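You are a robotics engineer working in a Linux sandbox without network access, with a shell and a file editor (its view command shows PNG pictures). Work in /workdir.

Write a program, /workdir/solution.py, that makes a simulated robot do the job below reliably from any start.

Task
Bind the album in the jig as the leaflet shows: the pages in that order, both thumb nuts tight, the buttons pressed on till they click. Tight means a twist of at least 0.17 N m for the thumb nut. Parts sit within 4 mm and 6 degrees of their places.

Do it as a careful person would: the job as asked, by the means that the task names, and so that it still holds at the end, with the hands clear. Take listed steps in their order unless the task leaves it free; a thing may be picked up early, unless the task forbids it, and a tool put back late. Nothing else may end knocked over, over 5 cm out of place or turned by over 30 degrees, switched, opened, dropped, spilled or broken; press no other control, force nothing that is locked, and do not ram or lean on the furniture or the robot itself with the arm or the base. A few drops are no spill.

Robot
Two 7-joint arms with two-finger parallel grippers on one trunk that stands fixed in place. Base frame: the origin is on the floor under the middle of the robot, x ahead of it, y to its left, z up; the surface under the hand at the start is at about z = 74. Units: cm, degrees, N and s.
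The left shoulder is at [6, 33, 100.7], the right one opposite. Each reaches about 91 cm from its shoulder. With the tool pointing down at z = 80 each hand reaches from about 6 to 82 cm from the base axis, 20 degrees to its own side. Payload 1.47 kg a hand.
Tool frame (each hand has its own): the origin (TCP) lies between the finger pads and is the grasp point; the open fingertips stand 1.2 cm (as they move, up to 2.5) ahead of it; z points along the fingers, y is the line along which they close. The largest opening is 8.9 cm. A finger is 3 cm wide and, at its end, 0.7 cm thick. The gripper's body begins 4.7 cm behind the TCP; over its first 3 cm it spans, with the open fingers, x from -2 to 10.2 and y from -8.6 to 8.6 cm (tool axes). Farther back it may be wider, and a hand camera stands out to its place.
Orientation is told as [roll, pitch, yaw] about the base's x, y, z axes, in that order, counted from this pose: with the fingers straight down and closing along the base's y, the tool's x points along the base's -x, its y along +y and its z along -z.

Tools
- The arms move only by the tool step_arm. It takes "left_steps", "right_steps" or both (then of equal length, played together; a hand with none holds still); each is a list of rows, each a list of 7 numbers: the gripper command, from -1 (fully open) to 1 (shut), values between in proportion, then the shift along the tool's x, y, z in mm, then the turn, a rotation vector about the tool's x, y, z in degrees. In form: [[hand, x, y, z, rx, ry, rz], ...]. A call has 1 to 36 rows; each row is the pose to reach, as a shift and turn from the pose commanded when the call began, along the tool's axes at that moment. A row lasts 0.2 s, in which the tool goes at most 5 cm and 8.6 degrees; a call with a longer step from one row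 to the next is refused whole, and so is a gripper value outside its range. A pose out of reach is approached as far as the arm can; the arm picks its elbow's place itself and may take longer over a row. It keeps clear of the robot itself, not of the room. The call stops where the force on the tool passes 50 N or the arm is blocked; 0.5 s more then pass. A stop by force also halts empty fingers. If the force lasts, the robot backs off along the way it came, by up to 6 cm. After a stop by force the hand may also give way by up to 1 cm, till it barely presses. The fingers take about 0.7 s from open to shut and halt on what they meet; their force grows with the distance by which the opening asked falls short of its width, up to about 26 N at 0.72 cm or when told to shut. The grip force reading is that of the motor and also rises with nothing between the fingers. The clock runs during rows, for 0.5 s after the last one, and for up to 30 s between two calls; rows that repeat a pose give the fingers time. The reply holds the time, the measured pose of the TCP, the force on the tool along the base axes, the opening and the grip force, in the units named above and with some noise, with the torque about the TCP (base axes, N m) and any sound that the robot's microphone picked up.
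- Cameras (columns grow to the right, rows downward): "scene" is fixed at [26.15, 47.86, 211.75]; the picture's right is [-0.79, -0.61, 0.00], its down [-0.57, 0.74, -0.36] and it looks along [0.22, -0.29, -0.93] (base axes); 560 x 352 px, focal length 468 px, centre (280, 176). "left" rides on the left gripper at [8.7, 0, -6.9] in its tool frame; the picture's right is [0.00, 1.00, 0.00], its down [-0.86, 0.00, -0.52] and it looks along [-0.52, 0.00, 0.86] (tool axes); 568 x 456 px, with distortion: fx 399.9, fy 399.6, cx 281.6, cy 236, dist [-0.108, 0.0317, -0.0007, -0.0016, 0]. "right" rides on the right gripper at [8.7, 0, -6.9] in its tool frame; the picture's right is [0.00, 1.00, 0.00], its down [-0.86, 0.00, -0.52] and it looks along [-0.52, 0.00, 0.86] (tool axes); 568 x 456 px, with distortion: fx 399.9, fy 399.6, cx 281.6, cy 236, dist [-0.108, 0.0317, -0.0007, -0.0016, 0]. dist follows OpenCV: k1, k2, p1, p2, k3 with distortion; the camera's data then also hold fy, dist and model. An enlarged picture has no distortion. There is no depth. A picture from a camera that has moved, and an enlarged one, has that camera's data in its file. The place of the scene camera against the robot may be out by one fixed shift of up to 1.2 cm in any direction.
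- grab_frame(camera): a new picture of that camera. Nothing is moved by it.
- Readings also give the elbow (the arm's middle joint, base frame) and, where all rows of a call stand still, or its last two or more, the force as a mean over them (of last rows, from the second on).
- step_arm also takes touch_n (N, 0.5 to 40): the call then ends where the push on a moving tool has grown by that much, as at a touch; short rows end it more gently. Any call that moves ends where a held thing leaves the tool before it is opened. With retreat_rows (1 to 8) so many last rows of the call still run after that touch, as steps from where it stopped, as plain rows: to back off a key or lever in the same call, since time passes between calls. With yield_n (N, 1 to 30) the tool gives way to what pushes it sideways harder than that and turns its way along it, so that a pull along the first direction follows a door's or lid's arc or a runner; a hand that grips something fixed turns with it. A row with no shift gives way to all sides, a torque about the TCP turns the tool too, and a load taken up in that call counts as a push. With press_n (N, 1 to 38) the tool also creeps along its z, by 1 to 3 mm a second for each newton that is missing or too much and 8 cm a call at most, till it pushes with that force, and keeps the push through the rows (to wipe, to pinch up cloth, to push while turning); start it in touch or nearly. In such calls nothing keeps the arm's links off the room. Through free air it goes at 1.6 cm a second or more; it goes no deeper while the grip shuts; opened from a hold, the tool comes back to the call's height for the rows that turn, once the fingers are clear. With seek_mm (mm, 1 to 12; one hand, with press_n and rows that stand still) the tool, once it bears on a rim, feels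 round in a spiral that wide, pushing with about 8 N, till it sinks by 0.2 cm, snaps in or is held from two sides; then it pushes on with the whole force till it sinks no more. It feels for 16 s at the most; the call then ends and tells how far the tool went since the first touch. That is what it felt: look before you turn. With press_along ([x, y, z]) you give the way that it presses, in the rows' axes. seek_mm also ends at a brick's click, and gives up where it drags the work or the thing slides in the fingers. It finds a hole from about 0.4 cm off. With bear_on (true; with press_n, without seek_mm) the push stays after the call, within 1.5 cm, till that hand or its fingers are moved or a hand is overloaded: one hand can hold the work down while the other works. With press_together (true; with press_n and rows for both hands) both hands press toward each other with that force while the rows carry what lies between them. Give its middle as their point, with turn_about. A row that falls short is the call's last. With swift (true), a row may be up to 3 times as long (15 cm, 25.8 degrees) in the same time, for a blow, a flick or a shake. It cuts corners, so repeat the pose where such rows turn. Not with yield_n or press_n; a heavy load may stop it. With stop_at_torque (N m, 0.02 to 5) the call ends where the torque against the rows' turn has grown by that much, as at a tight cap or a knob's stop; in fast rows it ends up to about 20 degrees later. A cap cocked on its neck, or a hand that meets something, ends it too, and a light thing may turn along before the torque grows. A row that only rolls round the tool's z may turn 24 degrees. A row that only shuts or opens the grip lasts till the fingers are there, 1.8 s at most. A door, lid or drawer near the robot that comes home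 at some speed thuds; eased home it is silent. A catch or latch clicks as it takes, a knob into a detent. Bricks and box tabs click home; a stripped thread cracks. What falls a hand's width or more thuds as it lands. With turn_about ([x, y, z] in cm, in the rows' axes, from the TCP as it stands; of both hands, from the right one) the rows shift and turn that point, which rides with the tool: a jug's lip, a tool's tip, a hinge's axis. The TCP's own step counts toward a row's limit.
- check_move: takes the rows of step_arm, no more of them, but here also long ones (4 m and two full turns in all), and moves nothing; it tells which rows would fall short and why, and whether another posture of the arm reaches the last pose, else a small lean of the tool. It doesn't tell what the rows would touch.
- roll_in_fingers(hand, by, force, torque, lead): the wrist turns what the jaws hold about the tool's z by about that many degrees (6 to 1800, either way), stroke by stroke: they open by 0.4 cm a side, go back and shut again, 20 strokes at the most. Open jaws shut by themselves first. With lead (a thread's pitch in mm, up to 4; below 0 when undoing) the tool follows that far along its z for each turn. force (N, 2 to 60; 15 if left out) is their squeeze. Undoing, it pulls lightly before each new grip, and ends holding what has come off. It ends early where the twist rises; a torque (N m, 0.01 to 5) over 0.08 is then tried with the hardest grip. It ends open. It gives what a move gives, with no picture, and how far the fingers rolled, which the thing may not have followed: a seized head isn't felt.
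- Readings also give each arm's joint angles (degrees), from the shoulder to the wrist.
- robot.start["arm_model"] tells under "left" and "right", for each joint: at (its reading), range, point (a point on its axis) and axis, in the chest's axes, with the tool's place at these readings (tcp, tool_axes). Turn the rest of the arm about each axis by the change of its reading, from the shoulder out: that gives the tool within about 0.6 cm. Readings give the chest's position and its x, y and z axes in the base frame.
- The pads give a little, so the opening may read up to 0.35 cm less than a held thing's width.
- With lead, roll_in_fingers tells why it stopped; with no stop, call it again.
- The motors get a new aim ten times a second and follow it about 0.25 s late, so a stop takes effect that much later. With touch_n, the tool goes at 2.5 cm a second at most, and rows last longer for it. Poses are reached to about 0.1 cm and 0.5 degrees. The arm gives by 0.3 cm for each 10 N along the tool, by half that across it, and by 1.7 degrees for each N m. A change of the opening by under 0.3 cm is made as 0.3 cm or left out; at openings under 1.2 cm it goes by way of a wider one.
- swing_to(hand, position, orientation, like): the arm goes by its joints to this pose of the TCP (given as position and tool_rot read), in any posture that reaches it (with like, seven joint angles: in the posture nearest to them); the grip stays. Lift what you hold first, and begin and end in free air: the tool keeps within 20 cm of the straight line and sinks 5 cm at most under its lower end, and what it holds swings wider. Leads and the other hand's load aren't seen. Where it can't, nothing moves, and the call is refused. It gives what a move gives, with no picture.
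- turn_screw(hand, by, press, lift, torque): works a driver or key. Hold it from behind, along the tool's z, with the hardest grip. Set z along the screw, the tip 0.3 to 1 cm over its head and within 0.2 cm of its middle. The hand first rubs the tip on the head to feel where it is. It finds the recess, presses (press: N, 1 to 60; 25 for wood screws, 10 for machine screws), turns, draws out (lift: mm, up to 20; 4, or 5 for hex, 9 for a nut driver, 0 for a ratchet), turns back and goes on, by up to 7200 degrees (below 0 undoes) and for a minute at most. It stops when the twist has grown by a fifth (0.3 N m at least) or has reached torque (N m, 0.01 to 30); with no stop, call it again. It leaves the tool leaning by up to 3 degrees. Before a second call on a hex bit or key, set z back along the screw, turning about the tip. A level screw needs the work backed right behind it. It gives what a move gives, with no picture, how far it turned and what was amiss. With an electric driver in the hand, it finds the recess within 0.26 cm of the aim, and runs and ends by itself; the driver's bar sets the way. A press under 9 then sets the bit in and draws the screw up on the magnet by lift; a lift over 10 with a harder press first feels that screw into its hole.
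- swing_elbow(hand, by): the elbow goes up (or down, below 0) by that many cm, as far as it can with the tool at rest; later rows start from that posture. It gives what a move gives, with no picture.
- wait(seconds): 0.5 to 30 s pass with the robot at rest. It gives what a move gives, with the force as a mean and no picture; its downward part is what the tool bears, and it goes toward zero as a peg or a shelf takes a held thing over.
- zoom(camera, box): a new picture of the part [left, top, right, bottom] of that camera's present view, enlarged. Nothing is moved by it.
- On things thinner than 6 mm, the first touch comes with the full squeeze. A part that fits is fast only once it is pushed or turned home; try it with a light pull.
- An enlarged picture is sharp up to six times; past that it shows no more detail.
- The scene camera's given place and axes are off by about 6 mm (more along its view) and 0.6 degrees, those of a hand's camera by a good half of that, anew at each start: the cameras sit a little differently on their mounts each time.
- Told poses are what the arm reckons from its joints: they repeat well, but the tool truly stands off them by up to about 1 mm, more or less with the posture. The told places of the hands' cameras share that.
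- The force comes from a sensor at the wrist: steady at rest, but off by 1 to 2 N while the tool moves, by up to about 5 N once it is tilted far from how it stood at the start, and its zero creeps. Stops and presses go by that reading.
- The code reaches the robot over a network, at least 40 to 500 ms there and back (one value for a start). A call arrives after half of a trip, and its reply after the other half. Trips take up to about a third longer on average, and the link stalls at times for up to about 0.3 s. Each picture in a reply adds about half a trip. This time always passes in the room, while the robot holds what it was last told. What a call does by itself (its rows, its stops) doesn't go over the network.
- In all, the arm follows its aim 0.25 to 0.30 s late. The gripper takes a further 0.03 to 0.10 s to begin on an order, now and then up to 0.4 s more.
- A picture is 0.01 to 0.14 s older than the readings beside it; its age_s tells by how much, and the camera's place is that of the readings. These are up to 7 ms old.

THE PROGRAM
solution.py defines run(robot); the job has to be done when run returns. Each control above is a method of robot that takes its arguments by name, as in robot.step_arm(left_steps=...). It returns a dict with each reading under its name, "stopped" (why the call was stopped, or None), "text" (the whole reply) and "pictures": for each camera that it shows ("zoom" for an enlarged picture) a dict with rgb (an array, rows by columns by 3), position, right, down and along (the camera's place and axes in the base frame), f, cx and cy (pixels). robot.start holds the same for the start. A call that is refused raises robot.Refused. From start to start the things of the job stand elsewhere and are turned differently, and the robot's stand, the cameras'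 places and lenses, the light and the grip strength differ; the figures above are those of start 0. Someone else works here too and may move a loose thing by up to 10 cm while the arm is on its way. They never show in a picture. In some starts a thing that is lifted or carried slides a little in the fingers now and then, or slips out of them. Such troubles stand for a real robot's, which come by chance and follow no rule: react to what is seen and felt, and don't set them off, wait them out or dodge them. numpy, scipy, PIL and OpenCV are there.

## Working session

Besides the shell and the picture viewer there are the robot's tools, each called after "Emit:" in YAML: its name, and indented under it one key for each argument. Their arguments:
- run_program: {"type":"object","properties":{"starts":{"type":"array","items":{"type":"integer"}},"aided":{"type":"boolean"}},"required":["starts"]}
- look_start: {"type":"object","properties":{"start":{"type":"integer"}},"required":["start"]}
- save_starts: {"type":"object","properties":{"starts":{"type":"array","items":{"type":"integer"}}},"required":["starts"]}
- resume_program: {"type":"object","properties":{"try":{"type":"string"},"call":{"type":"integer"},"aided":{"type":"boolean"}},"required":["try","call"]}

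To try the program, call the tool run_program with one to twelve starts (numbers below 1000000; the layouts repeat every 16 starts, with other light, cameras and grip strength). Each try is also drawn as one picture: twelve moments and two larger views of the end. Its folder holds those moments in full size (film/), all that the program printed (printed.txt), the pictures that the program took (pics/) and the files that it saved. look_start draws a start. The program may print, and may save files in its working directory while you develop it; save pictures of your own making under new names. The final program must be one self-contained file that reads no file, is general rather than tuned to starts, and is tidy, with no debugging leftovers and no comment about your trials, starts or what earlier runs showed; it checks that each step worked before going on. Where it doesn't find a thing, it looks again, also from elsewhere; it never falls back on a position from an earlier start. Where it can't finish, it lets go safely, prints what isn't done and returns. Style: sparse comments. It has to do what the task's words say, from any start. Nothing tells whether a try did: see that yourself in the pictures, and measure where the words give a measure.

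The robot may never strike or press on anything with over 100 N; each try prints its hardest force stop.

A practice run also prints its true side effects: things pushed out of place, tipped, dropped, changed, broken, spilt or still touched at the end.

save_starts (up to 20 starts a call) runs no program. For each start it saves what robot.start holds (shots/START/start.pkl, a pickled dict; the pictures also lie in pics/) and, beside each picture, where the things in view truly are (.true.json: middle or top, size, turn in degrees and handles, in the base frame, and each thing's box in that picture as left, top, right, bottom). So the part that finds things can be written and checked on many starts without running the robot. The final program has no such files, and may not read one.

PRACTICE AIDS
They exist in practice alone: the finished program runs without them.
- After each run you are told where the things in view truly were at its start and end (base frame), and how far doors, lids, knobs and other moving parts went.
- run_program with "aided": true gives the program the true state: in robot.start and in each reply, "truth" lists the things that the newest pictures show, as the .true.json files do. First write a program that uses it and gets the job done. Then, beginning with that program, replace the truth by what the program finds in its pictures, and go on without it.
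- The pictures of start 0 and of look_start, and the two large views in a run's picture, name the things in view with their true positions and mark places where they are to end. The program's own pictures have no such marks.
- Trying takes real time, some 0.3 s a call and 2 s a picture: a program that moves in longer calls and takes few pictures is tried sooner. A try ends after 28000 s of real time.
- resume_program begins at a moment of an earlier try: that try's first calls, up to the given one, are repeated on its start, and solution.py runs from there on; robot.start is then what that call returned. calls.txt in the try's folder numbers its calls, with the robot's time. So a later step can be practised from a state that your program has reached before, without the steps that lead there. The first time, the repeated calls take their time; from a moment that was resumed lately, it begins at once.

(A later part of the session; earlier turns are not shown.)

View /workdir/runs/002_start1/pics/000_scene.png

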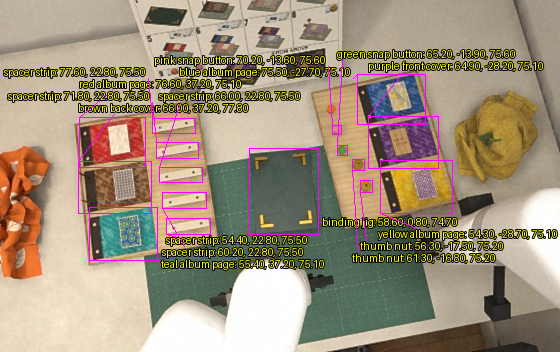

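```bash
cd /workdir; mkdir -p tmp; cat > tmp/mont.py <<'E'
import pickle, numpy as np, cv2, json
for part in range(2):
    ims=[]
    for s in range(part*8,part*8+8):
        d=pickle.load(open(f'shots/{s}/start.pkl','rb'))
        im=d['pictures']['scene']['rgb'][:,:,::-1].copy()
        cv2.putText(im,str(s),(5,25),0,1,(0,0,255),2)
        ims.append(im)
    cv2.imwrite(f'tmp/scenes{part}.png',np.vstack([np.hstack(ims[i:i+2]) for i in range(0,8,2)]))
for s in range(16):
    d=pickle.load(open(f'shots/{s}/start.pkl','rb'))
    print('---',s,d['left_position'],d['right_position'],d['chest position'],d['pictures']['scene']['position'],d['pictures']['scene']['f'],d['pictures']['left']['f'],d['pictures']['right']['f'])
    for t in json.load(open(f'shots/{s}/pics/000_scene.true.json'))['things']:
        print('   ',t['name'],t['centre'],t['size'],t['yaw'],t['foot_top_z'])
E
python3 tmp/mont.py
```

```text
--- 0 [48.37, 22.74, 100.4] [52.54, -22.23, 98.55] [0.0, -0.01, 100.72] [ 26.15  47.86 211.75] 468.5 399.9 399.9
    binding jig [63.3, 12.7, 74.7] [18.4, 13.8, 1.5] -4.0 [74.0, 75.5]
    brown back cover [66.0, 47.2, 77.8] [14.0, 9.4, 6.4] -90.0 [74.6, 81.0]
    spacer strip [54.4, 32.8, 75.5] [1.8, 9.4, 0.7] 0.0 [75.2, 75.9]
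    yellow album page [55.4, -17.8, 75.1] [14.0, 9.4, 0.9] -90.0 [74.6, 75.5]
    spacer strip [60.2, 32.8, 75.5] [1.8, 9.4, 0.7] 0.0 [75.2, 75.9]
    teal album page [55.4, 47.2, 75.1] [14.0, 9.4, 0.9] -90.0 [74.6, 75.5]
    spacer strip [66.0, 32.8, 75.5] [1.8, 9.4, 0.7] 0.0 [75.2, 75.9]
    red album page [76.6, 47.2, 75.1] [14.0, 9.4, 0.9] -90.0 [74.6, 75.5]
    spacer strip [71.8, 32.8, 75.5] [1.8, 9.4, 0.7] 0.0 [75.2, 75.9]
    blue album page [76.6, -17.8, 75.1] [14.0, 9.4, 0.9] -90.0 [74.6, 75.5]
    spacer strip [77.6, 32.8, 75.5] [1.8, 9.4, 0.7] 0.0 [75.2, 75.9]
    purple front cover [66.0, -17.8, 75.1] [14.0, 9.4, 1.1] -90.0 [74.6, 75.7]
    thumb nut [55.3, -6.9, 75.2] [2.5, 2.5, 1.3] -176.0 [74.6, 75.9]
    thumb nut [73.5, -7.2, 75.2] [2.5, 2.5, 1.3] 88.0 [74.6, 75.9]
    pink snap button [72.0, -3.5, 75.6] [2.0, 1.9, 0.9] 90.0 [75.2, 76.1]
    green snap button [67.0, -3.5, 75.6] [2.0, 1.9, 0.9] 90.0 [75.2, 76.1]
--- 1 [38.62, 6.42, 106.46] [40.55, -22.32, 107.8] [-0.0, 0.01, 100.7] [ 40.29   6.01 182.97] 483.6 399.9 399.9
    binding jig [58.6, 0.8, 74.7] [18.4, 13.8, 1.5] -5.0 [74.0, 75.5]
    brown back cover [66.0, 37.2, 77.8] [14.0, 9.4, 6.4] -90.0 [74.6, 81.0]
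    spacer strip [54.4, 22.8, 75.5] [1.8, 9.4, 0.7] 0.0 [75.2, 75.9]
    yellow album page [54.3, -28.7, 75.1] [14.0, 9.4, 0.9] -87.0 [74.6, 75.5]
    spacer strip [60.2, 22.8, 75.5] [1.8, 9.4, 0.7] 0.0 [75.2, 75.9]
    teal album page [55.4, 37.2, 75.1] [14.0, 9.4, 0.9] -90.0 [74.6, 75.5]
    spacer strip [66.0, 22.8, 75.5] [1.8, 9.4, 0.7] 0.0 [75.2, 75.9]
    red album page [76.6, 37.2, 75.1] [14.0, 9.4, 0.9] -90.0 [74.6, 75.5]
    spacer strip [71.8, 22.8, 75.5] [1.8, 9.4, 0.7] 0.0 [75.2, 75.9]
    blue album page [75.5, -27.7, 75.1] [14.0, 9.4, 0.9] -87.0 [74.6, 75.5]
    spacer strip [77.6, 22.8, 75.5] [1.8, 9.4, 0.7] 0.0 [75.2, 75.9]
    purple front cover [64.9, -28.2, 75.1] [14.0, 9.4, 1.1] -87.0 [74.6, 75.7]
    thumb nut [56.3, -17.5, 75.2] [2.5, 2.5, 1.3] -176.0 [74.6, 75.9]
    thumb nut [61.3, -16.8, 75.2] [2.5, 2.5, 1.3] 47.0 [74.6, 75.9]
    pink snap button [70.2, -13.6, 75.6] [2.0, 1.9, 0.9] 93.0 [75.2, 76.1]
    green snap button [65.2, -13.9, 75.6] [2.0, 1.9, 0.9] 93.0 [75.2, 76.1]
--- 2 [45.75, 6.77, 99.4] [41.57, -33.53, 105.5] [0.01, -0.0, 100.7] [ -3.72  68.6  108.52] 483.6 399.9 399.9
    binding jig [57.2, -0.8, 74.7] [18.4, 13.8, 1.5] -87.0 [74.0, 75.5]
    brown back cover [66.0, 32.2, 77.8] [14.0, 9.4, 6.4] -90.0 [74.6, 81.0]
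    spacer strip [54.4, 17.8, 75.5] [1.8, 9.4, 0.7] 0.0 [75.2, 75.9]
    yellow album page [54.4, -34.1, 75.1] [14.0, 9.4, 0.9] -92.0 [74.6, 75.5]
    spacer strip [60.2, 17.8, 75.5] [1.8, 9.4, 0.7] 0.0 [75.2, 75.9]
    teal album page [55.4, 32.2, 75.1] [14.0, 9.4, 0.9] -90.0 [74.6, 75.5]
    spacer strip [66.0, 17.8, 75.5] [1.8, 9.4, 0.7] 0.0 [75.2, 75.9]
    red album page [76.6, 32.2, 75.1] [14.0, 9.4, 0.9] -90.0 [74.6, 75.5]
    spacer strip [71.8, 17.8, 75.5] [1.8, 9.4, 0.7] 0.0 [75.2, 75.9]
    blue album page [75.6, -34.8, 75.1] [14.0, 9.4, 0.9] -92.0 [74.6, 75.5]
    spacer strip [77.6, 17.8, 75.5] [1.8, 9.4, 0.7] 0.0 [75.2, 75.9]
    purple front cover [65.0, -34.4, 75.1] [14.0, 9.4, 1.1] -92.0 [74.6, 75.7]
    thumb nut [54.2, -14.2, 74.6] [2.5, 2.5, 1.3] -144.0 [74.0, 75.3]
    thumb nut [71.6, -13.8, 74.6] [2.5, 2.5, 1.3] 178.0 [74.0, 75.3]
    pink snap button [71.5, -20.3, 75.6] [2.0, 1.9, 0.9] 88.0 [75.2, 76.1]
    green snap button [66.5, -20.2, 75.6] [2.0, 1.9, 0.9] 88.0 [75.2, 76.1]
--- 3 [44.56, 12.64, 105.87] [49.22, -21.95, 97.75] [-0.01, -0.0, 100.69] [ 15.24  19.   214.27] 483.6 399.9 399.9
    binding jig [65.1, 8.3, 74.7] [18.4, 13.8, 1.5] 84.0 [74.0, 75.5]
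    brown back cover [61.0, 42.2, 77.8] [14.0, 9.4, 6.4] -90.0 [74.6, 81.0]
    spacer strip [49.4, 27.8, 75.5] [1.8, 9.4, 0.7] 0.0 [75.2, 75.9]
    yellow album page [50.4, -22.8, 75.1] [14.0, 9.4, 0.9] -90.0 [74.6, 75.5]
    spacer strip [55.2, 27.8, 75.5] [1.8, 9.4, 0.7] 0.0 [75.2, 75.9]
    teal album page [50.4, 42.2, 75.1] [14.0, 9.4, 0.9] -90.0 [74.6, 75.5]
    spacer strip [61.0, 27.8, 75.5] [1.8, 9.4, 0.7] 0.0 [75.2, 75.9]
    red album page [71.6, 42.2, 75.1] [14.0, 9.4, 0.9] -90.0 [74.6, 75.5]
    spacer strip [66.8, 27.8, 75.5] [1.8, 9.4, 0.7] 0.0 [75.2, 75.9]
    blue album page [71.6, -22.8, 75.1] [14.0, 9.4, 0.9] -90.0 [74.6, 75.5]
    spacer strip [72.6, 27.8, 75.5] [1.8, 9.4, 0.7] 0.0 [75.2, 75.9]
    purple front cover [61.0, -22.8, 75.1] [14.0, 9.4, 1.1] -90.0 [74.6, 75.7]
    thumb nut [52.2, -6.1, 75.2] [2.5, 2.5, 1.3] -139.0 [74.6, 75.9]
    thumb nut [57.3, -8.9, 75.2] [2.5, 2.5, 1.3] 28.0 [74.6, 75.9]
    pink snap button [67.0, -8.5, 75.6] [2.0, 1.9, 0.9] 90.0 [75.2, 76.1]
    green snap button [62.0, -8.5, 75.6] [2.0, 1.9, 0.9] 90.0 [75.2, 76.1]
--- 4 [42.71, 17.75, 101.02] [42.33, -18.76, 103.33] [0.01, 0.0, 100.71] [ 32.51  28.81 180.82] 337.5 399.9 399.9
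    binding jig [59.0, 8.5, 74.7] [18.4, 13.8, 1.5] -90.0 [74.0, 75.5]
    brown back cover [61.0, 42.2, 77.8] [14.0, 9.4, 6.4] -90.0 [74.6, 81.0]
    spacer strip [49.4, 27.8, 75.5] [1.8, 9.4, 0.7] 0.0 [75.2, 75.9]
    yellow album page [50.4, -22.8, 75.1] [14.0, 9.4, 0.9] -90.0 [74.6, 75.5]
    spacer strip [55.2, 27.8, 75.5] [1.8, 9.4, 0.7] 0.0 [75.2, 75.9]
    teal album page [50.4, 42.2, 75.1] [14.0, 9.4, 0.9] -90.0 [74.6, 75.5]
    spacer strip [61.0, 27.8, 75.5] [1.8, 9.4, 0.7] 0.0 [75.2, 75.9]
    red album page [71.6, 42.2, 75.1] [14.0, 9.4, 0.9] -90.0 [74.6, 75.5]
    spacer strip [66.8, 27.8, 75.5] [1.8, 9.4, 0.7] 0.0 [75.2, 75.9]
    blue album page [71.6, -22.8, 75.1] [14.0, 9.4, 0.9] -90.0 [74.6, 75.5]
    spacer strip [72.6, 27.8, 75.5] [1.8, 9.4, 0.7] 0.0 [75.2, 75.9]
    purple front cover [61.0, -22.8, 75.1] [14.0, 9.4, 1.1] -90.0 [74.6, 75.7]
    thumb nut [52.1, -9.4, 75.2] [2.5, 2.5, 1.3] 135.0 [74.6, 75.9]
    thumb nut [57.6, -4.0, 74.9] [2.5, 2.5, 1.3] -180.0 [73.8, 76.0]
    pink snap button [67.0, -8.5, 75.6] [2.0, 1.9, 0.9] 90.0 [75.2, 76.1]
    green snap button [62.0, -8.5, 75.6] [2.0, 1.9, 0.9] 90.0 [75.2, 76.1]
--- 5 [45.56, 8.0, 104.32] [57.93, -31.83, 100.26] [0.02, 0.0, 100.69] [  5.08 -48.84 154.02] 481.6 399.9 399.9
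    binding jig [59.0, 3.5, 74.7] [18.4, 13.8, 1.5] -90.0 [74.0, 75.5]
    brown back cover [61.0, 37.2, 77.8] [14.0, 9.4, 6.4] -90.0 [74.6, 81.0]
    spacer strip [49.4, 22.8, 75.5] [1.8, 9.4, 0.7] 0.0 [75.2, 75.9]
    yellow album page [48.2, -28.1, 75.1] [14.0, 9.4, 0.9] -93.0 [74.6, 75.5]
    spacer strip [55.2, 22.8, 75.5] [1.8, 9.4, 0.7] 0.0 [75.2, 75.9]
    teal album page [50.4, 37.2, 75.1] [14.0, 9.4, 0.9] -90.0 [74.6, 75.5]
    spacer strip [61.0, 22.8, 75.5] [1.8, 9.4, 0.7] 0.0 [75.2, 75.9]
    red album page [71.6, 37.2, 75.1] [14.0, 9.4, 0.9] -90.0 [74.6, 75.5]
    spacer strip [66.8, 22.8, 75.5] [1.8, 9.4, 0.7] 0.0 [75.2, 75.9]
    blue album page [69.4, -29.4, 75.1] [14.0, 9.4, 0.9] -93.0 [74.6, 75.5]
    spacer strip [72.6, 22.8, 75.5] [1.8, 9.4, 0.7] 0.0 [75.2, 75.9]
    purple front cover [58.8, -28.7, 75.1] [14.0, 9.4, 1.1] -93.0 [74.6, 75.7]
    thumb nut [65.0, -10.4, 74.9] [2.5, 2.5, 1.3] 148.0 [73.6, 76.2]
    thumb nut [55.9, -9.8, 74.9] [2.5, 2.5, 1.3] -81.0 [73.7, 76.1]
    pink snap button [65.6, -14.8, 75.6] [2.0, 1.9, 0.9] 87.0 [75.2, 76.1]
    green snap button [60.6, -14.5, 75.6] [2.0, 1.9, 0.9] 87.0 [75.2, 76.1]
--- 6 [37.57, 11.26, 106.87] [56.62, -28.45, 100.64] [0.02, 0.01, 100.71] [ 17.79  23.56 214.57] 483.6 399.9 399.9
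    binding jig [64.6, 9.0, 74.7] [18.4, 13.8, 1.5] 167.0 [74.0, 75.5]
    brown back cover [61.0, 42.2, 77.8] [14.0, 9.4, 6.4] -90.0 [74.6, 81.0]
    spacer strip [49.4, 27.8, 75.5] [1.8, 9.4, 0.7] 0.0 [75.2, 75.9]
    yellow album page [50.4, -22.8, 75.1] [14.0, 9.4, 0.9] -90.0 [74.6, 75.5]
    spacer strip [55.2, 27.8, 75.5] [1.8, 9.4, 0.7] 0.0 [75.2, 75.9]
    teal album page [50.4, 42.2, 75.1] [14.0, 9.4, 0.9] -90.0 [74.6, 75.5]
    spacer strip [61.0, 27.8, 75.5] [1.8, 9.4, 0.7] 0.0 [75.2, 75.9]
    red album page [71.6, 42.2, 75.1] [14.0, 9.4, 0.9] -90.0 [74.6, 75.5]
    spacer strip [66.8, 27.8, 75.5] [1.8, 9.4, 0.7] 0.0 [75.2, 75.9]
    blue album page [71.6, -22.8, 75.1] [14.0, 9.4, 0.9] -90.0 [74.6, 75.5]
    spacer strip [72.6, 27.8, 75.5] [1.8, 9.4, 0.7] 0.0 [75.2, 75.9]
    purple front cover [61.0, -22.8, 75.1] [14.0, 9.4, 1.1] -90.0 [74.6, 75.7]
    thumb nut [55.1, -12.8, 75.2] [2.5, 2.5, 1.3] 167.0 [74.6, 75.9]
    thumb nut [50.1, -4.0, 74.9] [2.5, 2.5, 1.3] -155.0 [73.6, 76.1]
    pink snap button [67.0, -8.5, 75.6] [2.0, 1.9, 0.9] 90.0 [75.2, 76.1]
    green snap button [62.0, -8.5, 75.6] [2.0, 1.9, 0.9] 90.0 [75.2, 76.1]
--- 7 [44.02, 14.33, 99.75] [43.03, -16.87, 101.01] [0.02, -0.01, 100.7] [ 12.07  37.16 210.81] 483.6 399.9 399.9
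    binding jig [59.0, 8.5, 74.7] [18.4, 13.8, 1.5] -90.0 [74.0, 75.5]
    brown back cover [60.6, 42.1, 77.8] [14.0, 9.4, 6.4] -90.0 [74.6, 81.0]
    spacer strip [49.1, 27.6, 75.5] [1.8, 9.4, 0.7] 0.0 [75.2, 75.9]
    yellow album page [50.4, -22.8, 75.1] [14.0, 9.4, 0.9] -90.0 [74.6, 75.5]
    spacer strip [54.9, 27.7, 75.5] [1.8, 9.4, 0.7] 0.0 [75.2, 75.9]
    teal album page [50.0, 42.0, 75.1] [14.0, 9.4, 0.9] -90.0 [74.6, 75.5]
    spacer strip [60.7, 27.7, 75.5] [1.8, 9.4, 0.7] 0.0 [75.2, 75.9]
    red album page [71.2, 42.2, 75.1] [14.0, 9.4, 0.9] -90.0 [74.6, 75.5]
    spacer strip [66.5, 27.7, 75.5] [1.8, 9.4, 0.7] 0.0 [75.2, 75.9]
    blue album page [71.6, -22.8, 75.1] [14.0, 9.4, 0.9] -90.0 [74.6, 75.5]
    spacer strip [72.3, 27.8, 75.5] [1.8, 9.4, 0.7] 0.0 [75.2, 75.9]
    purple front cover [61.0, -22.8, 75.1] [14.0, 9.4, 1.1] -90.0 [74.6, 75.7]
    thumb nut [49.5, -8.5, 75.2] [2.5, 2.5, 1.3] 90.0 [74.6, 75.9]
    thumb nut [55.5, -8.5, 75.2] [2.5, 2.5, 1.3] 90.0 [74.6, 75.9]
    pink snap button [67.0, -8.5, 75.6] [2.0, 1.9, 0.9] 90.0 [75.2, 76.1]
    green snap button [62.0, -8.5, 75.6] [2.0, 1.9, 0.9] 90.0 [75.2, 76.1]
--- 8 [41.83, 19.81, 105.66] [41.47, -20.55, 101.45] [0.01, 0.01, 100.69] [ 15.2  106.86 167.25] 483.6 399.9 399.9
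    binding jig [52.3, 7.1, 74.7] [18.4, 13.8, 1.5] 150.0 [74.0, 75.5]
    brown back cover [61.0, 42.2, 77.8] [14.0, 9.4, 6.4] -90.0 [74.6, 81.0]
    spacer strip [49.4, 27.8, 75.5] [1.8, 9.4, 0.7] 0.0 [75.2, 75.9]
    yellow album page [50.4, -22.8, 75.1] [14.0, 9.4, 0.9] -90.0 [74.6, 75.5]
    spacer strip [55.2, 27.8, 75.5] [1.8, 9.4, 0.7] 0.0 [75.2, 75.9]
    teal album page [50.4, 42.2, 75.1] [14.0, 9.4, 0.9] -90.0 [74.6, 75.5]
    spacer strip [61.0, 27.8, 75.5] [1.8, 9.4, 0.7] 0.0 [75.2, 75.9]
    red album page [71.6, 42.2, 75.1] [14.0, 9.4, 0.9] -90.0 [74.6, 75.5]
    spacer strip [66.8, 27.8, 75.5] [1.8, 9.4, 0.7] 0.0 [75.2, 75.9]
    blue album page [71.6, -22.8, 75.1] [14.0, 9.4, 0.9] -90.0 [74.6, 75.5]
    spacer strip [72.6, 27.8, 75.5] [1.8, 9.4, 0.7] 0.0 [75.2, 75.9]
    purple front cover [61.0, -22.8, 75.1] [14.0, 9.4, 1.1] -90.0 [74.6, 75.7]
    thumb nut [49.5, -8.5, 75.2] [2.5, 2.5, 1.3] 90.0 [74.6, 75.9]
    thumb nut [53.8, -9.5, 75.2] [2.5, 2.5, 1.3] 84.0 [74.6, 75.9]
    pink snap button [67.0, -8.5, 75.6] [2.0, 1.9, 0.9] 90.0 [75.2, 76.1]
    green snap button [62.0, -8.5, 75.6] [2.0, 1.9, 0.9] 90.0 [75.2, 76.1]
--- 9 [43.9, 14.64, 99.55] [47.08, -21.44, 98.48] [0.0, -0.01, 100.71] [ 28.13  11.5  182.8 ] 483.6 399.9 399.9
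    binding jig [62.9, 6.3, 74.7] [18.4, 13.8, 1.5] 6.0 [74.0, 75.5]
    brown back cover [61.0, 42.2, 77.8] [14.0, 9.4, 6.4] -90.0 [74.6, 81.0]
    spacer strip [49.4, 27.8, 75.5] [1.8, 9.4, 0.7] 0.0 [75.2, 75.9]
    yellow album page [48.2, -23.6, 75.1] [14.0, 9.4, 0.9] -94.0 [74.6, 75.5]
    spacer strip [55.2, 27.8, 75.5] [1.8, 9.4, 0.7] 0.0 [75.2, 75.9]
    teal album page [50.4, 42.2, 75.1] [14.0, 9.4, 0.9] -90.0 [74.6, 75.5]
    spacer strip [61.0, 27.8, 75.5] [1.8, 9.4, 0.7] 0.0 [75.2, 75.9]
    red album page [71.6, 42.2, 75.1] [14.0, 9.4, 0.9] -90.0 [74.6, 75.5]
    spacer strip [66.8, 27.8, 75.5] [1.8, 9.4, 0.7] 0.0 [75.2, 75.9]
    blue album page [69.4, -24.9, 75.1] [14.0, 9.4, 0.9] -94.0 [74.6, 75.5]
    spacer strip [72.6, 27.8, 75.5] [1.8, 9.4, 0.7] 0.0 [75.2, 75.9]
    purple front cover [58.8, -24.2, 75.1] [14.0, 9.4, 1.1] -94.0 [74.6, 75.7]
    thumb nut [48.2, -9.2, 75.2] [2.5, 2.5, 1.3] 86.0 [74.6, 75.9]
    thumb nut [52.1, -13.1, 75.2] [2.5, 2.5, 1.3] -112.0 [74.6, 75.9]
    pink snap button [65.7, -10.4, 75.6] [2.0, 1.9, 0.9] 86.0 [75.2, 76.1]
    green snap button [60.7, -10.0, 75.6] [2.0, 1.9, 0.9] 86.0 [75.2, 76.1]
--- 10 [38.1, 9.07, 106.27] [42.54, -24.86, 102.61] [0.0, 0.01, 100.7] [ 28.37  22.7  180.99] 357.5 399.9 399.9
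    binding jig [52.9, 3.3, 74.7] [18.4, 13.8, 1.5] 89.0 [74.0, 75.5]
    brown back cover [61.0, 37.2, 77.8] [14.0, 9.4, 6.4] -90.0 [74.6, 81.0]
    spacer strip [49.4, 22.8, 75.5] [1.8, 9.4, 0.7] 0.0 [75.2, 75.9]
    yellow album page [50.4, -27.8, 75.1] [14.0, 9.4, 0.9] -90.0 [74.6, 75.5]
    spacer strip [55.2, 22.8, 75.5] [1.8, 9.4, 0.7] 0.0 [75.2, 75.9]
    teal album page [50.4, 37.2, 75.1] [14.0, 9.4, 0.9] -90.0 [74.6, 75.5]
    spacer strip [61.0, 22.8, 75.5] [1.8, 9.4, 0.7] 0.0 [75.2, 75.9]
    red album page [71.6, 37.2, 75.1] [14.0, 9.4, 0.9] -90.0 [74.6, 75.5]
    spacer strip [66.8, 22.8, 75.5] [1.8, 9.4, 0.7] 0.0 [75.2, 75.9]
    blue album page [71.6, -27.8, 75.1] [14.0, 9.4, 0.9] -90.0 [74.6, 75.5]
    spacer strip [72.6, 22.8, 75.5] [1.8, 9.4, 0.7] 0.0 [75.2, 75.9]
    purple front cover [61.0, -27.8, 75.1] [14.0, 9.4, 1.1] -90.0 [74.6, 75.7]
    thumb nut [48.2, -17.7, 75.2] [2.5, 2.5, 1.3] -11.0 [74.6, 75.9]
    thumb nut [48.0, -9.1, 74.9] [2.5, 2.5, 1.3] -111.0 [73.6, 76.1]
    pink snap button [67.0, -13.5, 75.6] [2.0, 1.9, 0.9] 90.0 [75.2, 76.1]
    green snap button [62.0, -13.5, 75.6] [2.0, 1.9, 0.9] 90.0 [75.2, 76.1]
--- 11 [43.91, 14.6, 99.22] [41.7, -20.06, 107.95] [-0.01, 0.02, 100.7] [ 31.46   7.07 182.65] 471.6 399.9 399.9
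    binding jig [51.9, 7.7, 74.7] [18.4, 13.8, 1.5] -18.0 [74.0, 75.5]
    brown back cover [61.0, 42.2, 77.8] [14.0, 9.4, 6.4] -90.0 [74.6, 81.0]
    spacer strip [49.4, 27.8, 75.5] [1.8, 9.4, 0.7] 0.0 [75.2, 75.9]
    yellow album page [50.4, -22.8, 75.1] [14.0, 9.4, 0.9] -90.0 [74.6, 75.5]
    spacer strip [55.2, 27.8, 75.5] [1.8, 9.4, 0.7] 0.0 [75.2, 75.9]
    teal album page [50.4, 42.2, 75.1] [14.0, 9.4, 0.9] -90.0 [74.6, 75.5]
    spacer strip [61.0, 27.8, 75.5] [1.8, 9.4, 0.7] 0.0 [75.2, 75.9]
    red album page [71.6, 42.2, 75.1] [14.0, 9.4, 0.9] -90.0 [74.6, 75.5]
    spacer strip [66.8, 27.8, 75.5] [1.8, 9.4, 0.7] 0.0 [75.2, 75.9]
    blue album page [71.6, -22.8, 75.1] [14.0, 9.4, 0.9] -90.0 [74.6, 75.5]
    spacer strip [72.6, 27.8, 75.5] [1.8, 9.4, 0.7] 0.0 [75.2, 75.9]
    purple front cover [61.0, -22.8, 75.1] [14.0, 9.4, 1.1] -90.0 [74.6, 75.7]
    thumb nut [58.2, -10.2, 75.2] [2.5, 2.5, 1.3] 69.0 [74.6, 75.9]
    thumb nut [55.2, -4.0, 74.9] [2.5, 2.5, 1.3] 12.0 [73.7, 76.0]
    pink snap button [67.0, -8.5, 75.6] [2.0, 1.9, 0.9] 90.0 [75.2, 76.1]
    green snap button [62.0, -8.5, 75.6] [2.0, 1.9, 0.9] 90.0 [75.2, 76.1]
--- 12 [37.02, 12.82, 108.5] [43.29, -16.28, 100.29] [-0.0, -0.0, 100.68] [ 28.64  29.54 179.8 ] 348.2 399.9 399.9
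    binding jig [66.0, 9.5, 74.7] [18.4, 13.8, 1.5] -1.0 [74.0, 75.5]
    brown back cover [61.0, 42.2, 77.8] [14.0, 9.4, 6.4] -90.0 [74.6, 81.0]
    spacer strip [49.4, 27.8, 75.5] [1.8, 9.4, 0.7] 0.0 [75.2, 75.9]
    yellow album page [50.4, -22.8, 75.1] [14.0, 9.4, 0.9] -90.0 [74.6, 75.5]
    spacer strip [55.2, 27.8, 75.5] [1.8, 9.4, 0.7] 0.0 [75.2, 75.9]
    teal album page [50.4, 42.2, 75.1] [14.0, 9.4, 0.9] -90.0 [74.6, 75.5]
    spacer strip [61.0, 27.8, 75.5] [1.8, 9.4, 0.7] 0.0 [75.2, 75.9]
    red album page [71.6, 42.2, 75.1] [14.0, 9.4, 0.9] -90.0 [74.6, 75.5]
    spacer strip [66.8, 27.8, 75.5] [1.8, 9.4, 0.7] 0.0 [75.2, 75.9]
    blue album page [71.6, -22.8, 75.1] [14.0, 9.4, 0.9] -90.0 [74.6, 75.5]
    spacer strip [72.6, 27.8, 75.5] [1.8, 9.4, 0.7] 0.0 [75.2, 75.9]
    purple front cover [61.0, -22.8, 75.1] [14.0, 9.4, 1.1] -90.0 [74.6, 75.7]
    thumb nut [59.3, -12.7, 75.2] [2.5, 2.5, 1.3] 30.0 [74.6, 75.9]
    thumb nut [56.7, -4.0, 74.9] [2.5, 2.5, 1.3] 172.0 [73.6, 76.1]
    pink snap button [67.0, -8.5, 75.6] [2.0, 1.9, 0.9] 90.0 [75.2, 76.1]
    green snap button [62.0, -8.5, 75.6] [2.0, 1.9, 0.9] 90.0 [75.2, 76.1]
--- 13 [45.24, 19.43, 99.59] [55.83, -29.67, 99.77] [-0.0, 0.03, 100.71] [ 34.61  15.25 183.18] 400.3 399.9 399.9
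    binding jig [62.7, 11.9, 74.7] [18.4, 13.8, 1.5] -172.0 [74.0, 75.5]
    brown back cover [61.0, 42.2, 77.8] [14.0, 9.4, 6.4] -90.0 [74.6, 81.0]
    spacer strip [49.4, 27.8, 75.5] [1.8, 9.4, 0.7] 0.0 [75.2, 75.9]
    yellow album page [50.4, -22.8, 75.1] [14.0, 9.4, 0.9] -90.0 [74.6, 75.5]
    spacer strip [55.2, 27.8, 75.5] [1.8, 9.4, 0.7] 0.0 [75.2, 75.9]
    teal album page [50.4, 42.2, 75.1] [14.0, 9.4, 0.9] -90.0 [74.6, 75.5]
    spacer strip [61.0, 27.8, 75.5] [1.8, 9.4, 0.7] 0.0 [75.2, 75.9]
    red album page [71.6, 42.2, 75.1] [14.0, 9.4, 0.9] -90.0 [74.6, 75.5]
    spacer strip [66.8, 27.8, 75.5] [1.8, 9.4, 0.7] 0.0 [75.2, 75.9]
    blue album page [71.6, -22.8, 75.1] [14.0, 9.4, 0.9] -90.0 [74.6, 75.5]
    spacer strip [72.6, 27.8, 75.5] [1.8, 9.4, 0.7] 0.0 [75.2, 75.9]
    purple front cover [61.0, -22.8, 75.1] [14.0, 9.4, 1.1] -90.0 [74.6, 75.7]
    thumb nut [64.2, -4.0, 74.9] [2.5, 2.5, 1.3] -68.0 [73.6, 76.1]
    thumb nut [52.4, -3.9, 74.9] [2.5, 2.5, 1.3] -140.0 [73.6, 76.1]
    pink snap button [67.0, -8.5, 75.6] [2.0, 1.9, 0.9] 90.0 [75.2, 76.1]
    green snap button [62.0, -8.5, 75.6] [2.0, 1.9, 0.9] 90.0 [75.2, 76.1]
--- 14 [44.68, 11.91, 99.92] [40.69, -22.08, 103.55] [-0.01, 0.01, 100.7] [ 37.6  -26.72 177.63] 477.9 399.9 399.9
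    binding jig [58.8, 5.6, 74.7] [18.4, 13.8, 1.5] 174.0 [74.0, 75.5]
    brown back cover [65.1, 37.8, 77.8] [14.0, 9.4, 6.4] -88.0 [74.6, 81.0]
    spacer strip [54.1, 22.9, 75.5] [1.8, 9.4, 0.7] 2.0 [75.2, 75.9]
    yellow album page [55.4, -27.8, 75.1] [14.0, 9.4, 0.9] -90.0 [74.6, 75.5]
    spacer strip [59.9, 23.1, 75.5] [1.8, 9.4, 0.7] 2.0 [75.2, 75.9]
    teal album page [54.5, 37.3, 75.1] [14.0, 9.4, 0.9] -88.0 [74.6, 75.5]
    spacer strip [65.7, 23.4, 75.5] [1.8, 9.4, 0.7] 2.0 [75.2, 75.9]
    red album page [75.7, 38.2, 75.1] [14.0, 9.4, 0.9] -88.0 [74.6, 75.5]
    spacer strip [71.5, 23.6, 75.5] [1.8, 9.4, 0.7] 2.0 [75.2, 75.9]
    blue album page [76.6, -27.8, 75.1] [14.0, 9.4, 0.9] -90.0 [74.6, 75.5]
    spacer strip [77.3, 23.9, 75.5] [1.8, 9.4, 0.7] 2.0 [75.2, 75.9]
    purple front cover [66.0, -27.8, 75.1] [14.0, 9.4, 1.1] -90.0 [74.6, 75.7]
    thumb nut [60.0, -14.0, 75.2] [2.5, 2.5, 1.3] -14.0 [74.6, 75.9]
    thumb nut [53.0, -9.1, 74.9] [2.5, 2.5, 1.3] 36.0 [73.5, 76.2]
    pink snap button [72.0, -13.5, 75.6] [2.0, 1.9, 0.9] 90.0 [75.2, 76.1]
    green snap button [67.0, -13.5, 75.6] [2.0, 1.9, 0.9] 90.0 [75.2, 76.1]
--- 15 [42.85, 17.52, 100.21] [47.03, -25.44, 99.3] [0.02, 0.01, 100.69] [ 30.04  12.58 182.77] 483.6 399.9 399.9
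    binding jig [54.5, 9.0, 74.7] [18.4, 13.8, 1.5] -77.0 [74.0, 75.5]
    brown back cover [61.0, 42.2, 77.8] [14.0, 9.4, 6.4] -90.0 [74.6, 81.0]
    spacer strip [49.4, 27.8, 75.5] [1.8, 9.4, 0.7] 0.0 [75.2, 75.9]
    yellow album page [49.1, -22.8, 75.1] [14.0, 9.4, 0.9] -93.0 [74.6, 75.5]
    spacer strip [55.2, 27.8, 75.5] [1.8, 9.4, 0.7] 0.0 [75.2, 75.9]
    teal album page [50.4, 42.2, 75.1] [14.0, 9.4, 0.9] -90.0 [74.6, 75.5]
    spacer strip [61.0, 27.8, 75.5] [1.8, 9.4, 0.7] 0.0 [75.2, 75.9]
    red album page [71.6, 42.2, 75.1] [14.0, 9.4, 0.9] -90.0 [74.6, 75.5]
    spacer strip [66.8, 27.8, 75.5] [1.8, 9.4, 0.7] 0.0 [75.2, 75.9]
    blue album page [70.3, -23.7, 75.1] [14.0, 9.4, 0.9] -93.0 [74.6, 75.5]
    spacer strip [72.6, 27.8, 75.5] [1.8, 9.4, 0.7] 0.0 [75.2, 75.9]
    purple front cover [59.7, -23.3, 75.1] [14.0, 9.4, 1.1] -93.0 [74.6, 75.7]
    thumb nut [50.2, -7.9, 75.2] [2.5, 2.5, 1.3] 59.0 [74.6, 75.9]
    thumb nut [59.4, -4.4, 74.9] [2.5, 2.5, 1.3] 151.0 [73.6, 76.1]
    pink snap button [66.3, -9.2, 75.6] [2.0, 1.9, 0.9] 87.0 [75.2, 76.1]
    green snap button [61.3, -9.0, 75.6] [2.0, 1.9, 0.9] 87.0 [75.2, 76.1]
```

View /workdir/tmp/scenes0.png

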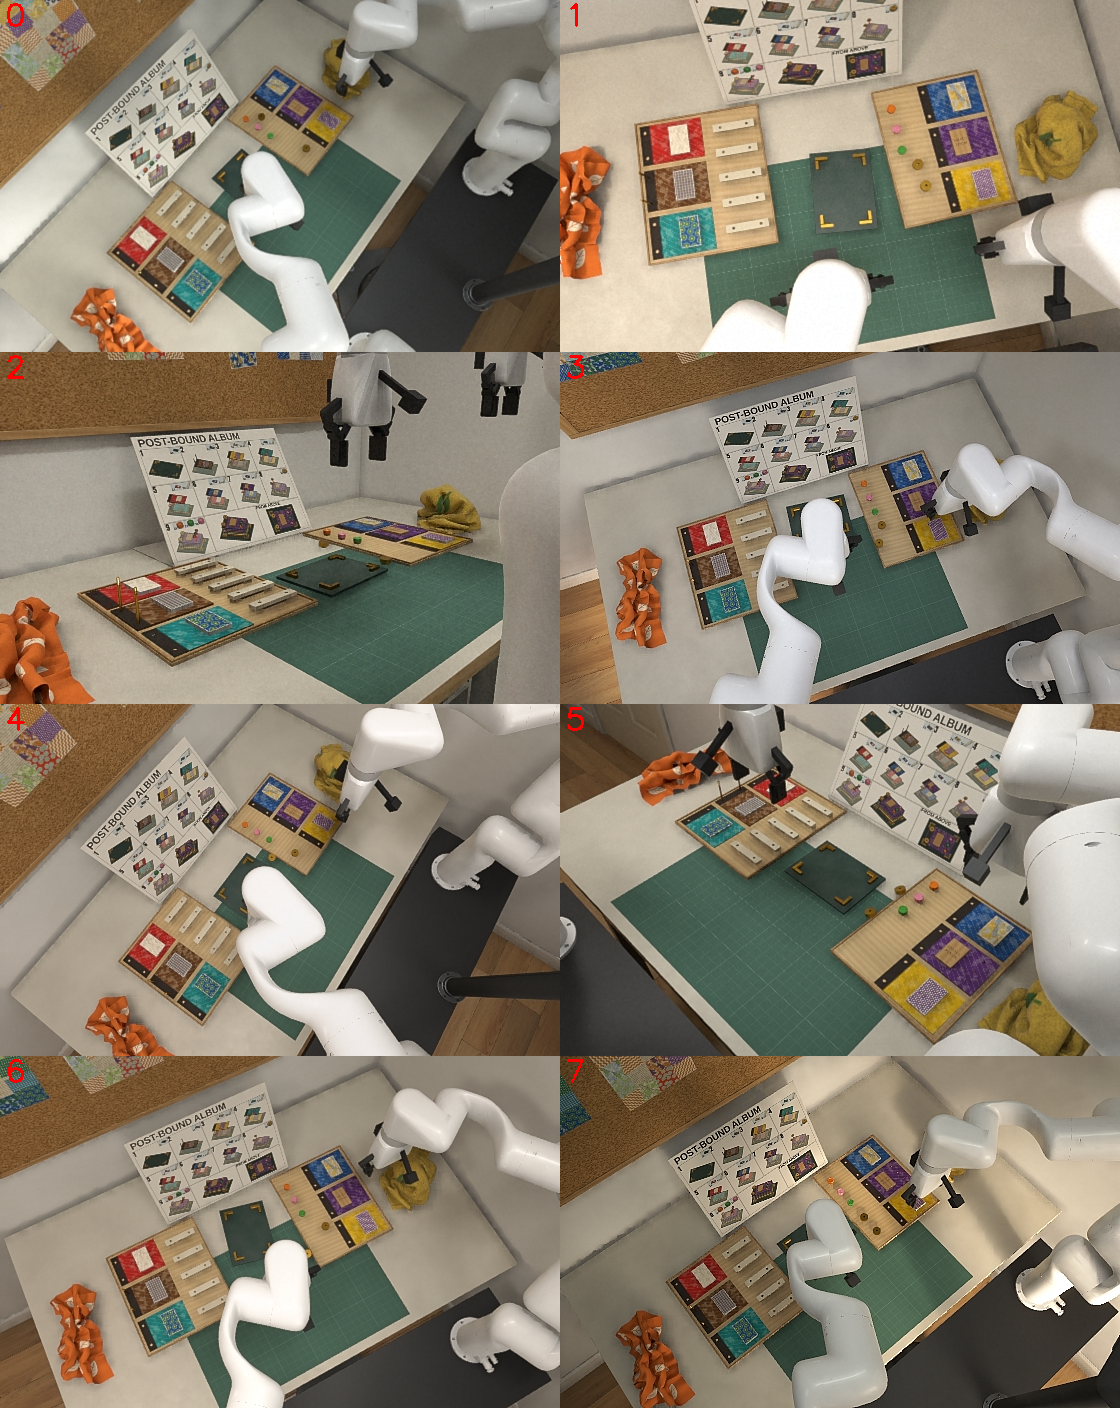

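View /workdir/tmp/scenes1.png

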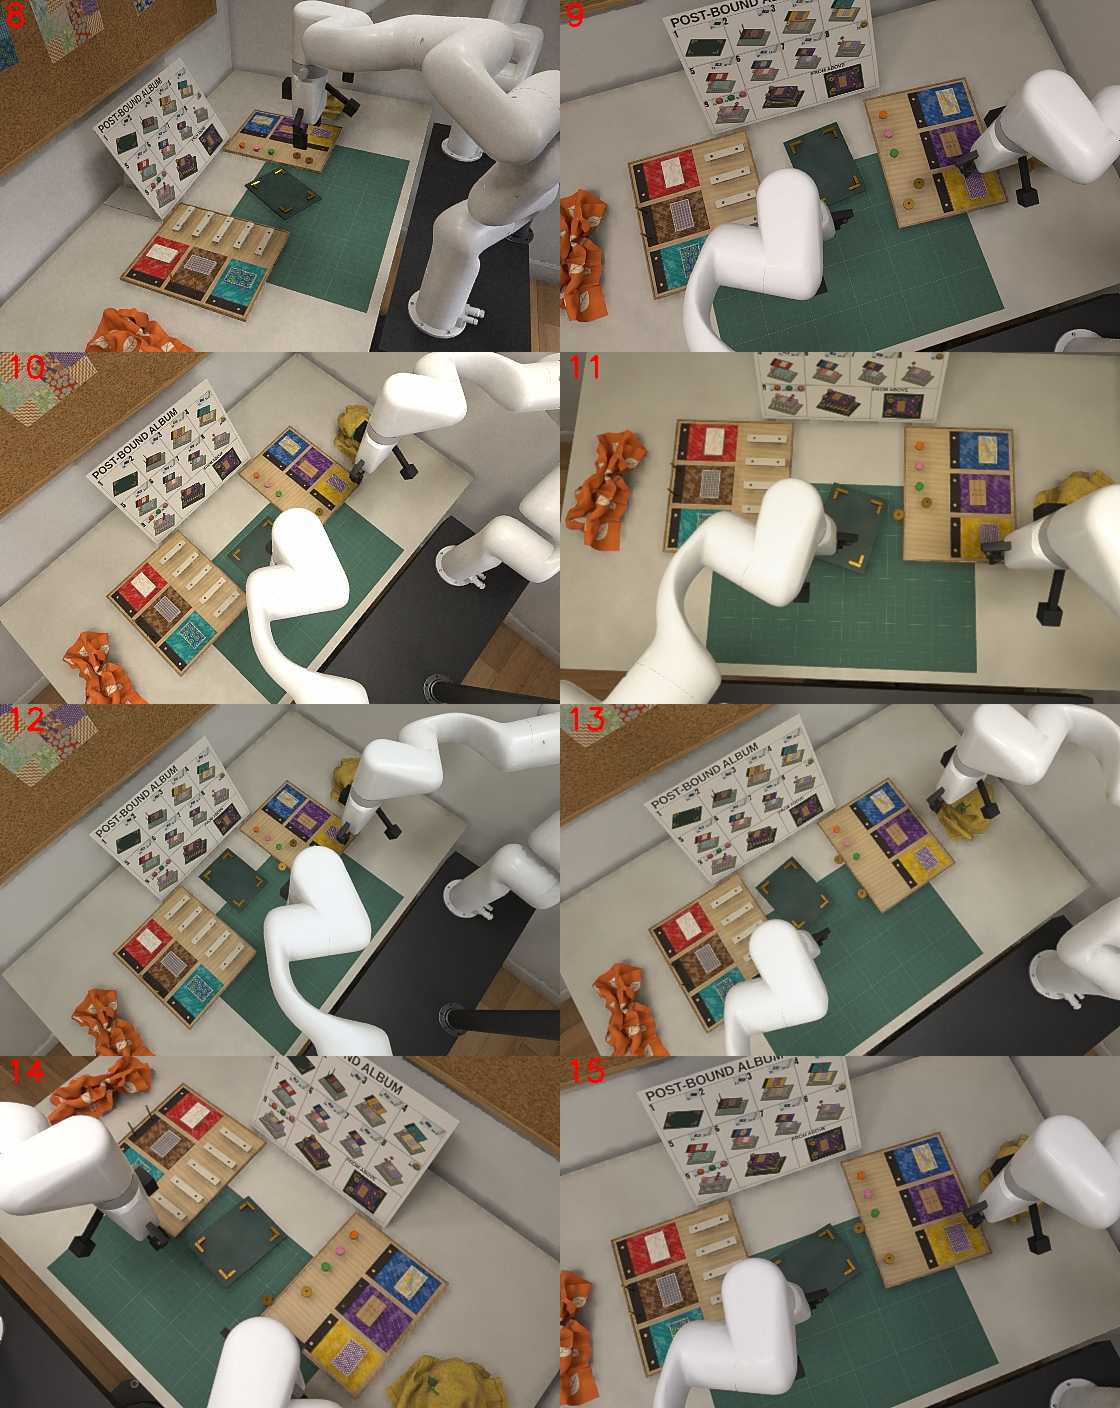

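```bash
cd /workdir; cat > solution.py <<'E'
import numpy as np, cv2
def run(robot):
    for i,box in enumerate([[120,70,300,215],[130,85,215,150],[195,85,280,150],[140,140,225,205],[205,135,290,200]]):
        r=robot.zoom(camera='scene',box=box)
        p=r['pictures']['zoom']
        print(r['text'], {k:(v if k!='rgb' else v.shape) for k,v in p.items()})
    r=robot.grab_frame(camera='left')
    print(r.keys(), r['text'])
    r=robot.step_arm(left_steps=[[-1,0,0,-20,0,0,0]])
    print(r.keys(), r['text'], r['pictures'].keys())
    print([a for a in dir(robot) if not a.startswith('_')])
E
```

```text
(no output)
```

Emit:
run_program:
  starts: [2]
  aided: true

```text
start 2: the program ran to its end; ended at 3 s after 7 calls; force stops 0; side effects: none; picture: runs/003_start2/film.png
truly, at the start (base frame, cm): binding jig middle [57.2, -0.8, 74.7], turned -87.0 degrees; brown back cover middle [66.0, 32.2, 77.8], turned -90.0 degrees; spacer strip middle [54.4, 17.8, 75.5], turned 0.0 degrees; yellow album page middle [54.4, -34.1, 75.1], turned -92.0 degrees; spacer strip middle [60.2, 17.8, 75.5], turned 0.0 degrees; teal album page middle [55.4, 32.2, 75.1], turned -90.0 degrees; spacer strip middle [66.0, 17.8, 75.5], turned 0.0 degrees; red album page middle [76.6, 32.2, 75.1], turned -90.0 degrees; spacer strip middle [71.8, 17.8, 75.5], turned 0.0 degrees; blue album page middle [75.6, -34.8, 75.1], turned -92.0 degrees; spacer strip middle [77.6, 17.8, 75.5], turned 0.0 degrees; purple front cover middle [65.0, -34.4, 75.1], turned -92.0 degrees; thumb nut middle [54.2, -14.2, 74.6], turned -144.0 degrees; thumb nut middle [71.6, -13.8, 74.6], turned 178.0 degrees; pink snap button middle [71.5, -20.3, 75.6], turned 88.0 degrees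; green snap button middle [66.5, -20.2, 75.6], turned 88.0 degrees
truly, at the end (base frame, cm): binding jig middle [57.2, -0.8, 74.7], turned -87.0 degrees; brown back cover middle [66.0, 32.2, 77.8], turned -90.0 degrees; spacer strip middle [54.4, 17.8, 75.5], turned 0.0 degrees; yellow album page middle [54.4, -34.1, 75.1], turned -92.0 degrees; spacer strip middle [60.2, 17.8, 75.5], turned 0.0 degrees; teal album page middle [55.4, 32.2, 75.1], turned -90.0 degrees; spacer strip middle [66.0, 17.8, 75.5], turned 0.0 degrees; red album page middle [76.6, 32.2, 75.1], turned -90.0 degrees; spacer strip middle [71.8, 17.8, 75.5], turned 0.0 degrees; blue album page middle [75.6, -34.8, 75.1], turned -92.0 degrees; spacer strip middle [77.6, 17.8, 75.5], turned 0.0 degrees; purple front cover middle [65.0, -34.4, 75.1], turned -92.0 degrees; thumb nut middle [54.2, -14.2, 74.6], turned -144.0 degrees; thumb nut middle [71.6, -13.8, 74.6], turned 178.0 degrees; pink snap button middle [71.5, -20.3, 75.6], turned 88.0 degrees; green snap button middle [66.5, -20.2, 75.6], turned 88.0 degrees
': 0.026, 'rgb': (352, 560, 3)}
5.41 times; it has an f, cx and cy of its own {'position': array([ -3.72,  68.6 , 108.52]), 'right': array([-0.6794, -0.7338,  0.    ]), 'down': array([-0.1929,  0.1786, -0.9648]), 'along': array([ 0.7079, -0.6555, -0.2629]), 'f': 2618.6, 'cx': 862.2, 'cy': 492.8, 'age_s': 0.044, 'rgb': (352, 560, 3)}
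5.41 times; it has an f, cx and cy of its own {'position': array([ -3.72,  68.6 , 108.52]), 'right': array([-0.6794, -0.7338,  0.    ]), 'down': array([-0.1929,  0.1786, -0.9648]), 'along': array([ 0.7079, -0.6555, -0.2629]), 'f': 2618.6, 'cx': 510.2, 'cy': 492.8, 'age_s': 0.029, 'rgb': (352, 560, 3)}
5.41 times; it has an f, cx and cy of its own {'position': array([ -3.72,  68.6 , 108.52]), 'right': array([-0.6794, -0.7338,  0.    ]), 'down': array([-0.1929,  0.1786, -0.9648]), 'along': array([ 0.7079, -0.6555, -0.2629]), 'f': 2618.6, 'cx': 808.0, 'cy': 195.0, 'age_s': 0.014, 'rgb': (352, 560, 3)}
5.41 times; it has an f, cx and cy of its own {'position': array([ -3.72,  68.6 , 108.52]), 'right': array([-0.6794, -0.7338,  0.    ]), 'down': array([-0.1929,  0.1786, -0.9648]), 'along': array([ 0.7079, -0.6555, -0.2629]), 'f': 2618.6, 'cx': 456.0, 'cy': 222.0, 'age_s': 0.022, 'rgb': (352, 560, 3)}
dict_keys(['stopped', 'text', 'taken', 'truth', 'pictures']) taken
dict_keys(['stopped', 'text', 'time_s', 'left_position', 'left_tool_rot', 'left_ft_force', 'left_torque', 'left_width', 'left_finger_force', 'left_joint angles', 'left_elbow', 'right_position', 'right_tool_rot', 'right_ft_force', 'right_torque', 'right_width', 'right_finger_force', 'right_joint angles', 'right_elbow', "left joints allow a turn about the tool's z of", 'chest position', 'chest axes', 'truth', 'pictures']) time_s: 3.0
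left_position: [45.75, 6.78, 101.34]
left_tool_rot: [0.0, 0.1, 0.2]
left_ft_force: [0.1, -0.5, 0.1]
left_torque: [0.08, 0.01, 0.0]
left_width: 8.87
left_finger_force: 0.1
left_joint angles: [28.5, -0.2, 4.8, 109.5, 0.1, 70.8, -146.5]
left_elbow: [10.31, 30.2, 130.02]
right_position: [41.56, -33.55, 105.5]
right_tool_rot: [0.0, 0.0, 0.0]
right_ft_force: [-0.1, 0.0, 0.0]
right_torque: [0.0, -0.02, 0.0]
right_width: 8.87
right_finger_force: 0.0
right_joint angles: [-65.1, -40.1, 46.3, 124.2, 27.9, 86.5, 151.7]
right_elbow: [2.7, -16.79, 125.41]
left joints allow a turn about the tool's z of: [20.0, -320.0]
chest position: [0.02, -0.0, 100.7]
chest axes: [[1.0, 0.0, -0.0001], [0.0, 1.0, 0.0], [0.0001, 0.0, 1.0]] dict_keys([])
['Refused', 'start']
```

```bash
cd /workdir; ls -R runs/003_start2; cat runs/003_start2/calls.txt; python3 -c "
import cv2,numpy as np,glob
fs=sorted(glob.glob('runs/003_start2/pics/*zoom.png'))
print(fs)
ims=[cv2.imread(f) for f in fs[1:5]]
cv2.imwrite('tmp/a.png',np.vstack([np.hstack(ims[:2]),np.hstack(ims[2:])]))
"
```

```text
runs/003_start2:
calls.txt
film
film.png
pics
printed.txt
solution.py

runs/003_start2/film:
00_0s.png
01_0s.png
02_0s.png
03_0s.png
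04_0s.png
05_0s.png
06_3s.png
07_3s.png
08_3s.png
09_3s.png
10_3s.png
11_3s.png

runs/003_start2/pics:
000_left.json
000_left.png
000_right.json
000_right.png
000_scene.json
000_scene.png
001_zoom.json
001_zoom.png
002_zoom.json
002_zoom.png
003_zoom.json
003_zoom.png
004_zoom.json
004_zoom.png
005_zoom.json
005_zoom.png
006_left.json
006_left.png
1 0.2 s zoom
2 0.5 s zoom
3 0.9 s zoom
4 1.2 s zoom
5 1.6 s zoom
6 1.9 s grab_frame
7 3.0 s step_arm
['runs/003_start2/pics/001_zoom.png', 'runs/003_start2/pics/002_zoom.png', 'runs/003_start2/pics/003_zoom.png', 'runs/003_start2/pics/004_zoom.png', 'runs/003_start2/pics/005_zoom.png']
```

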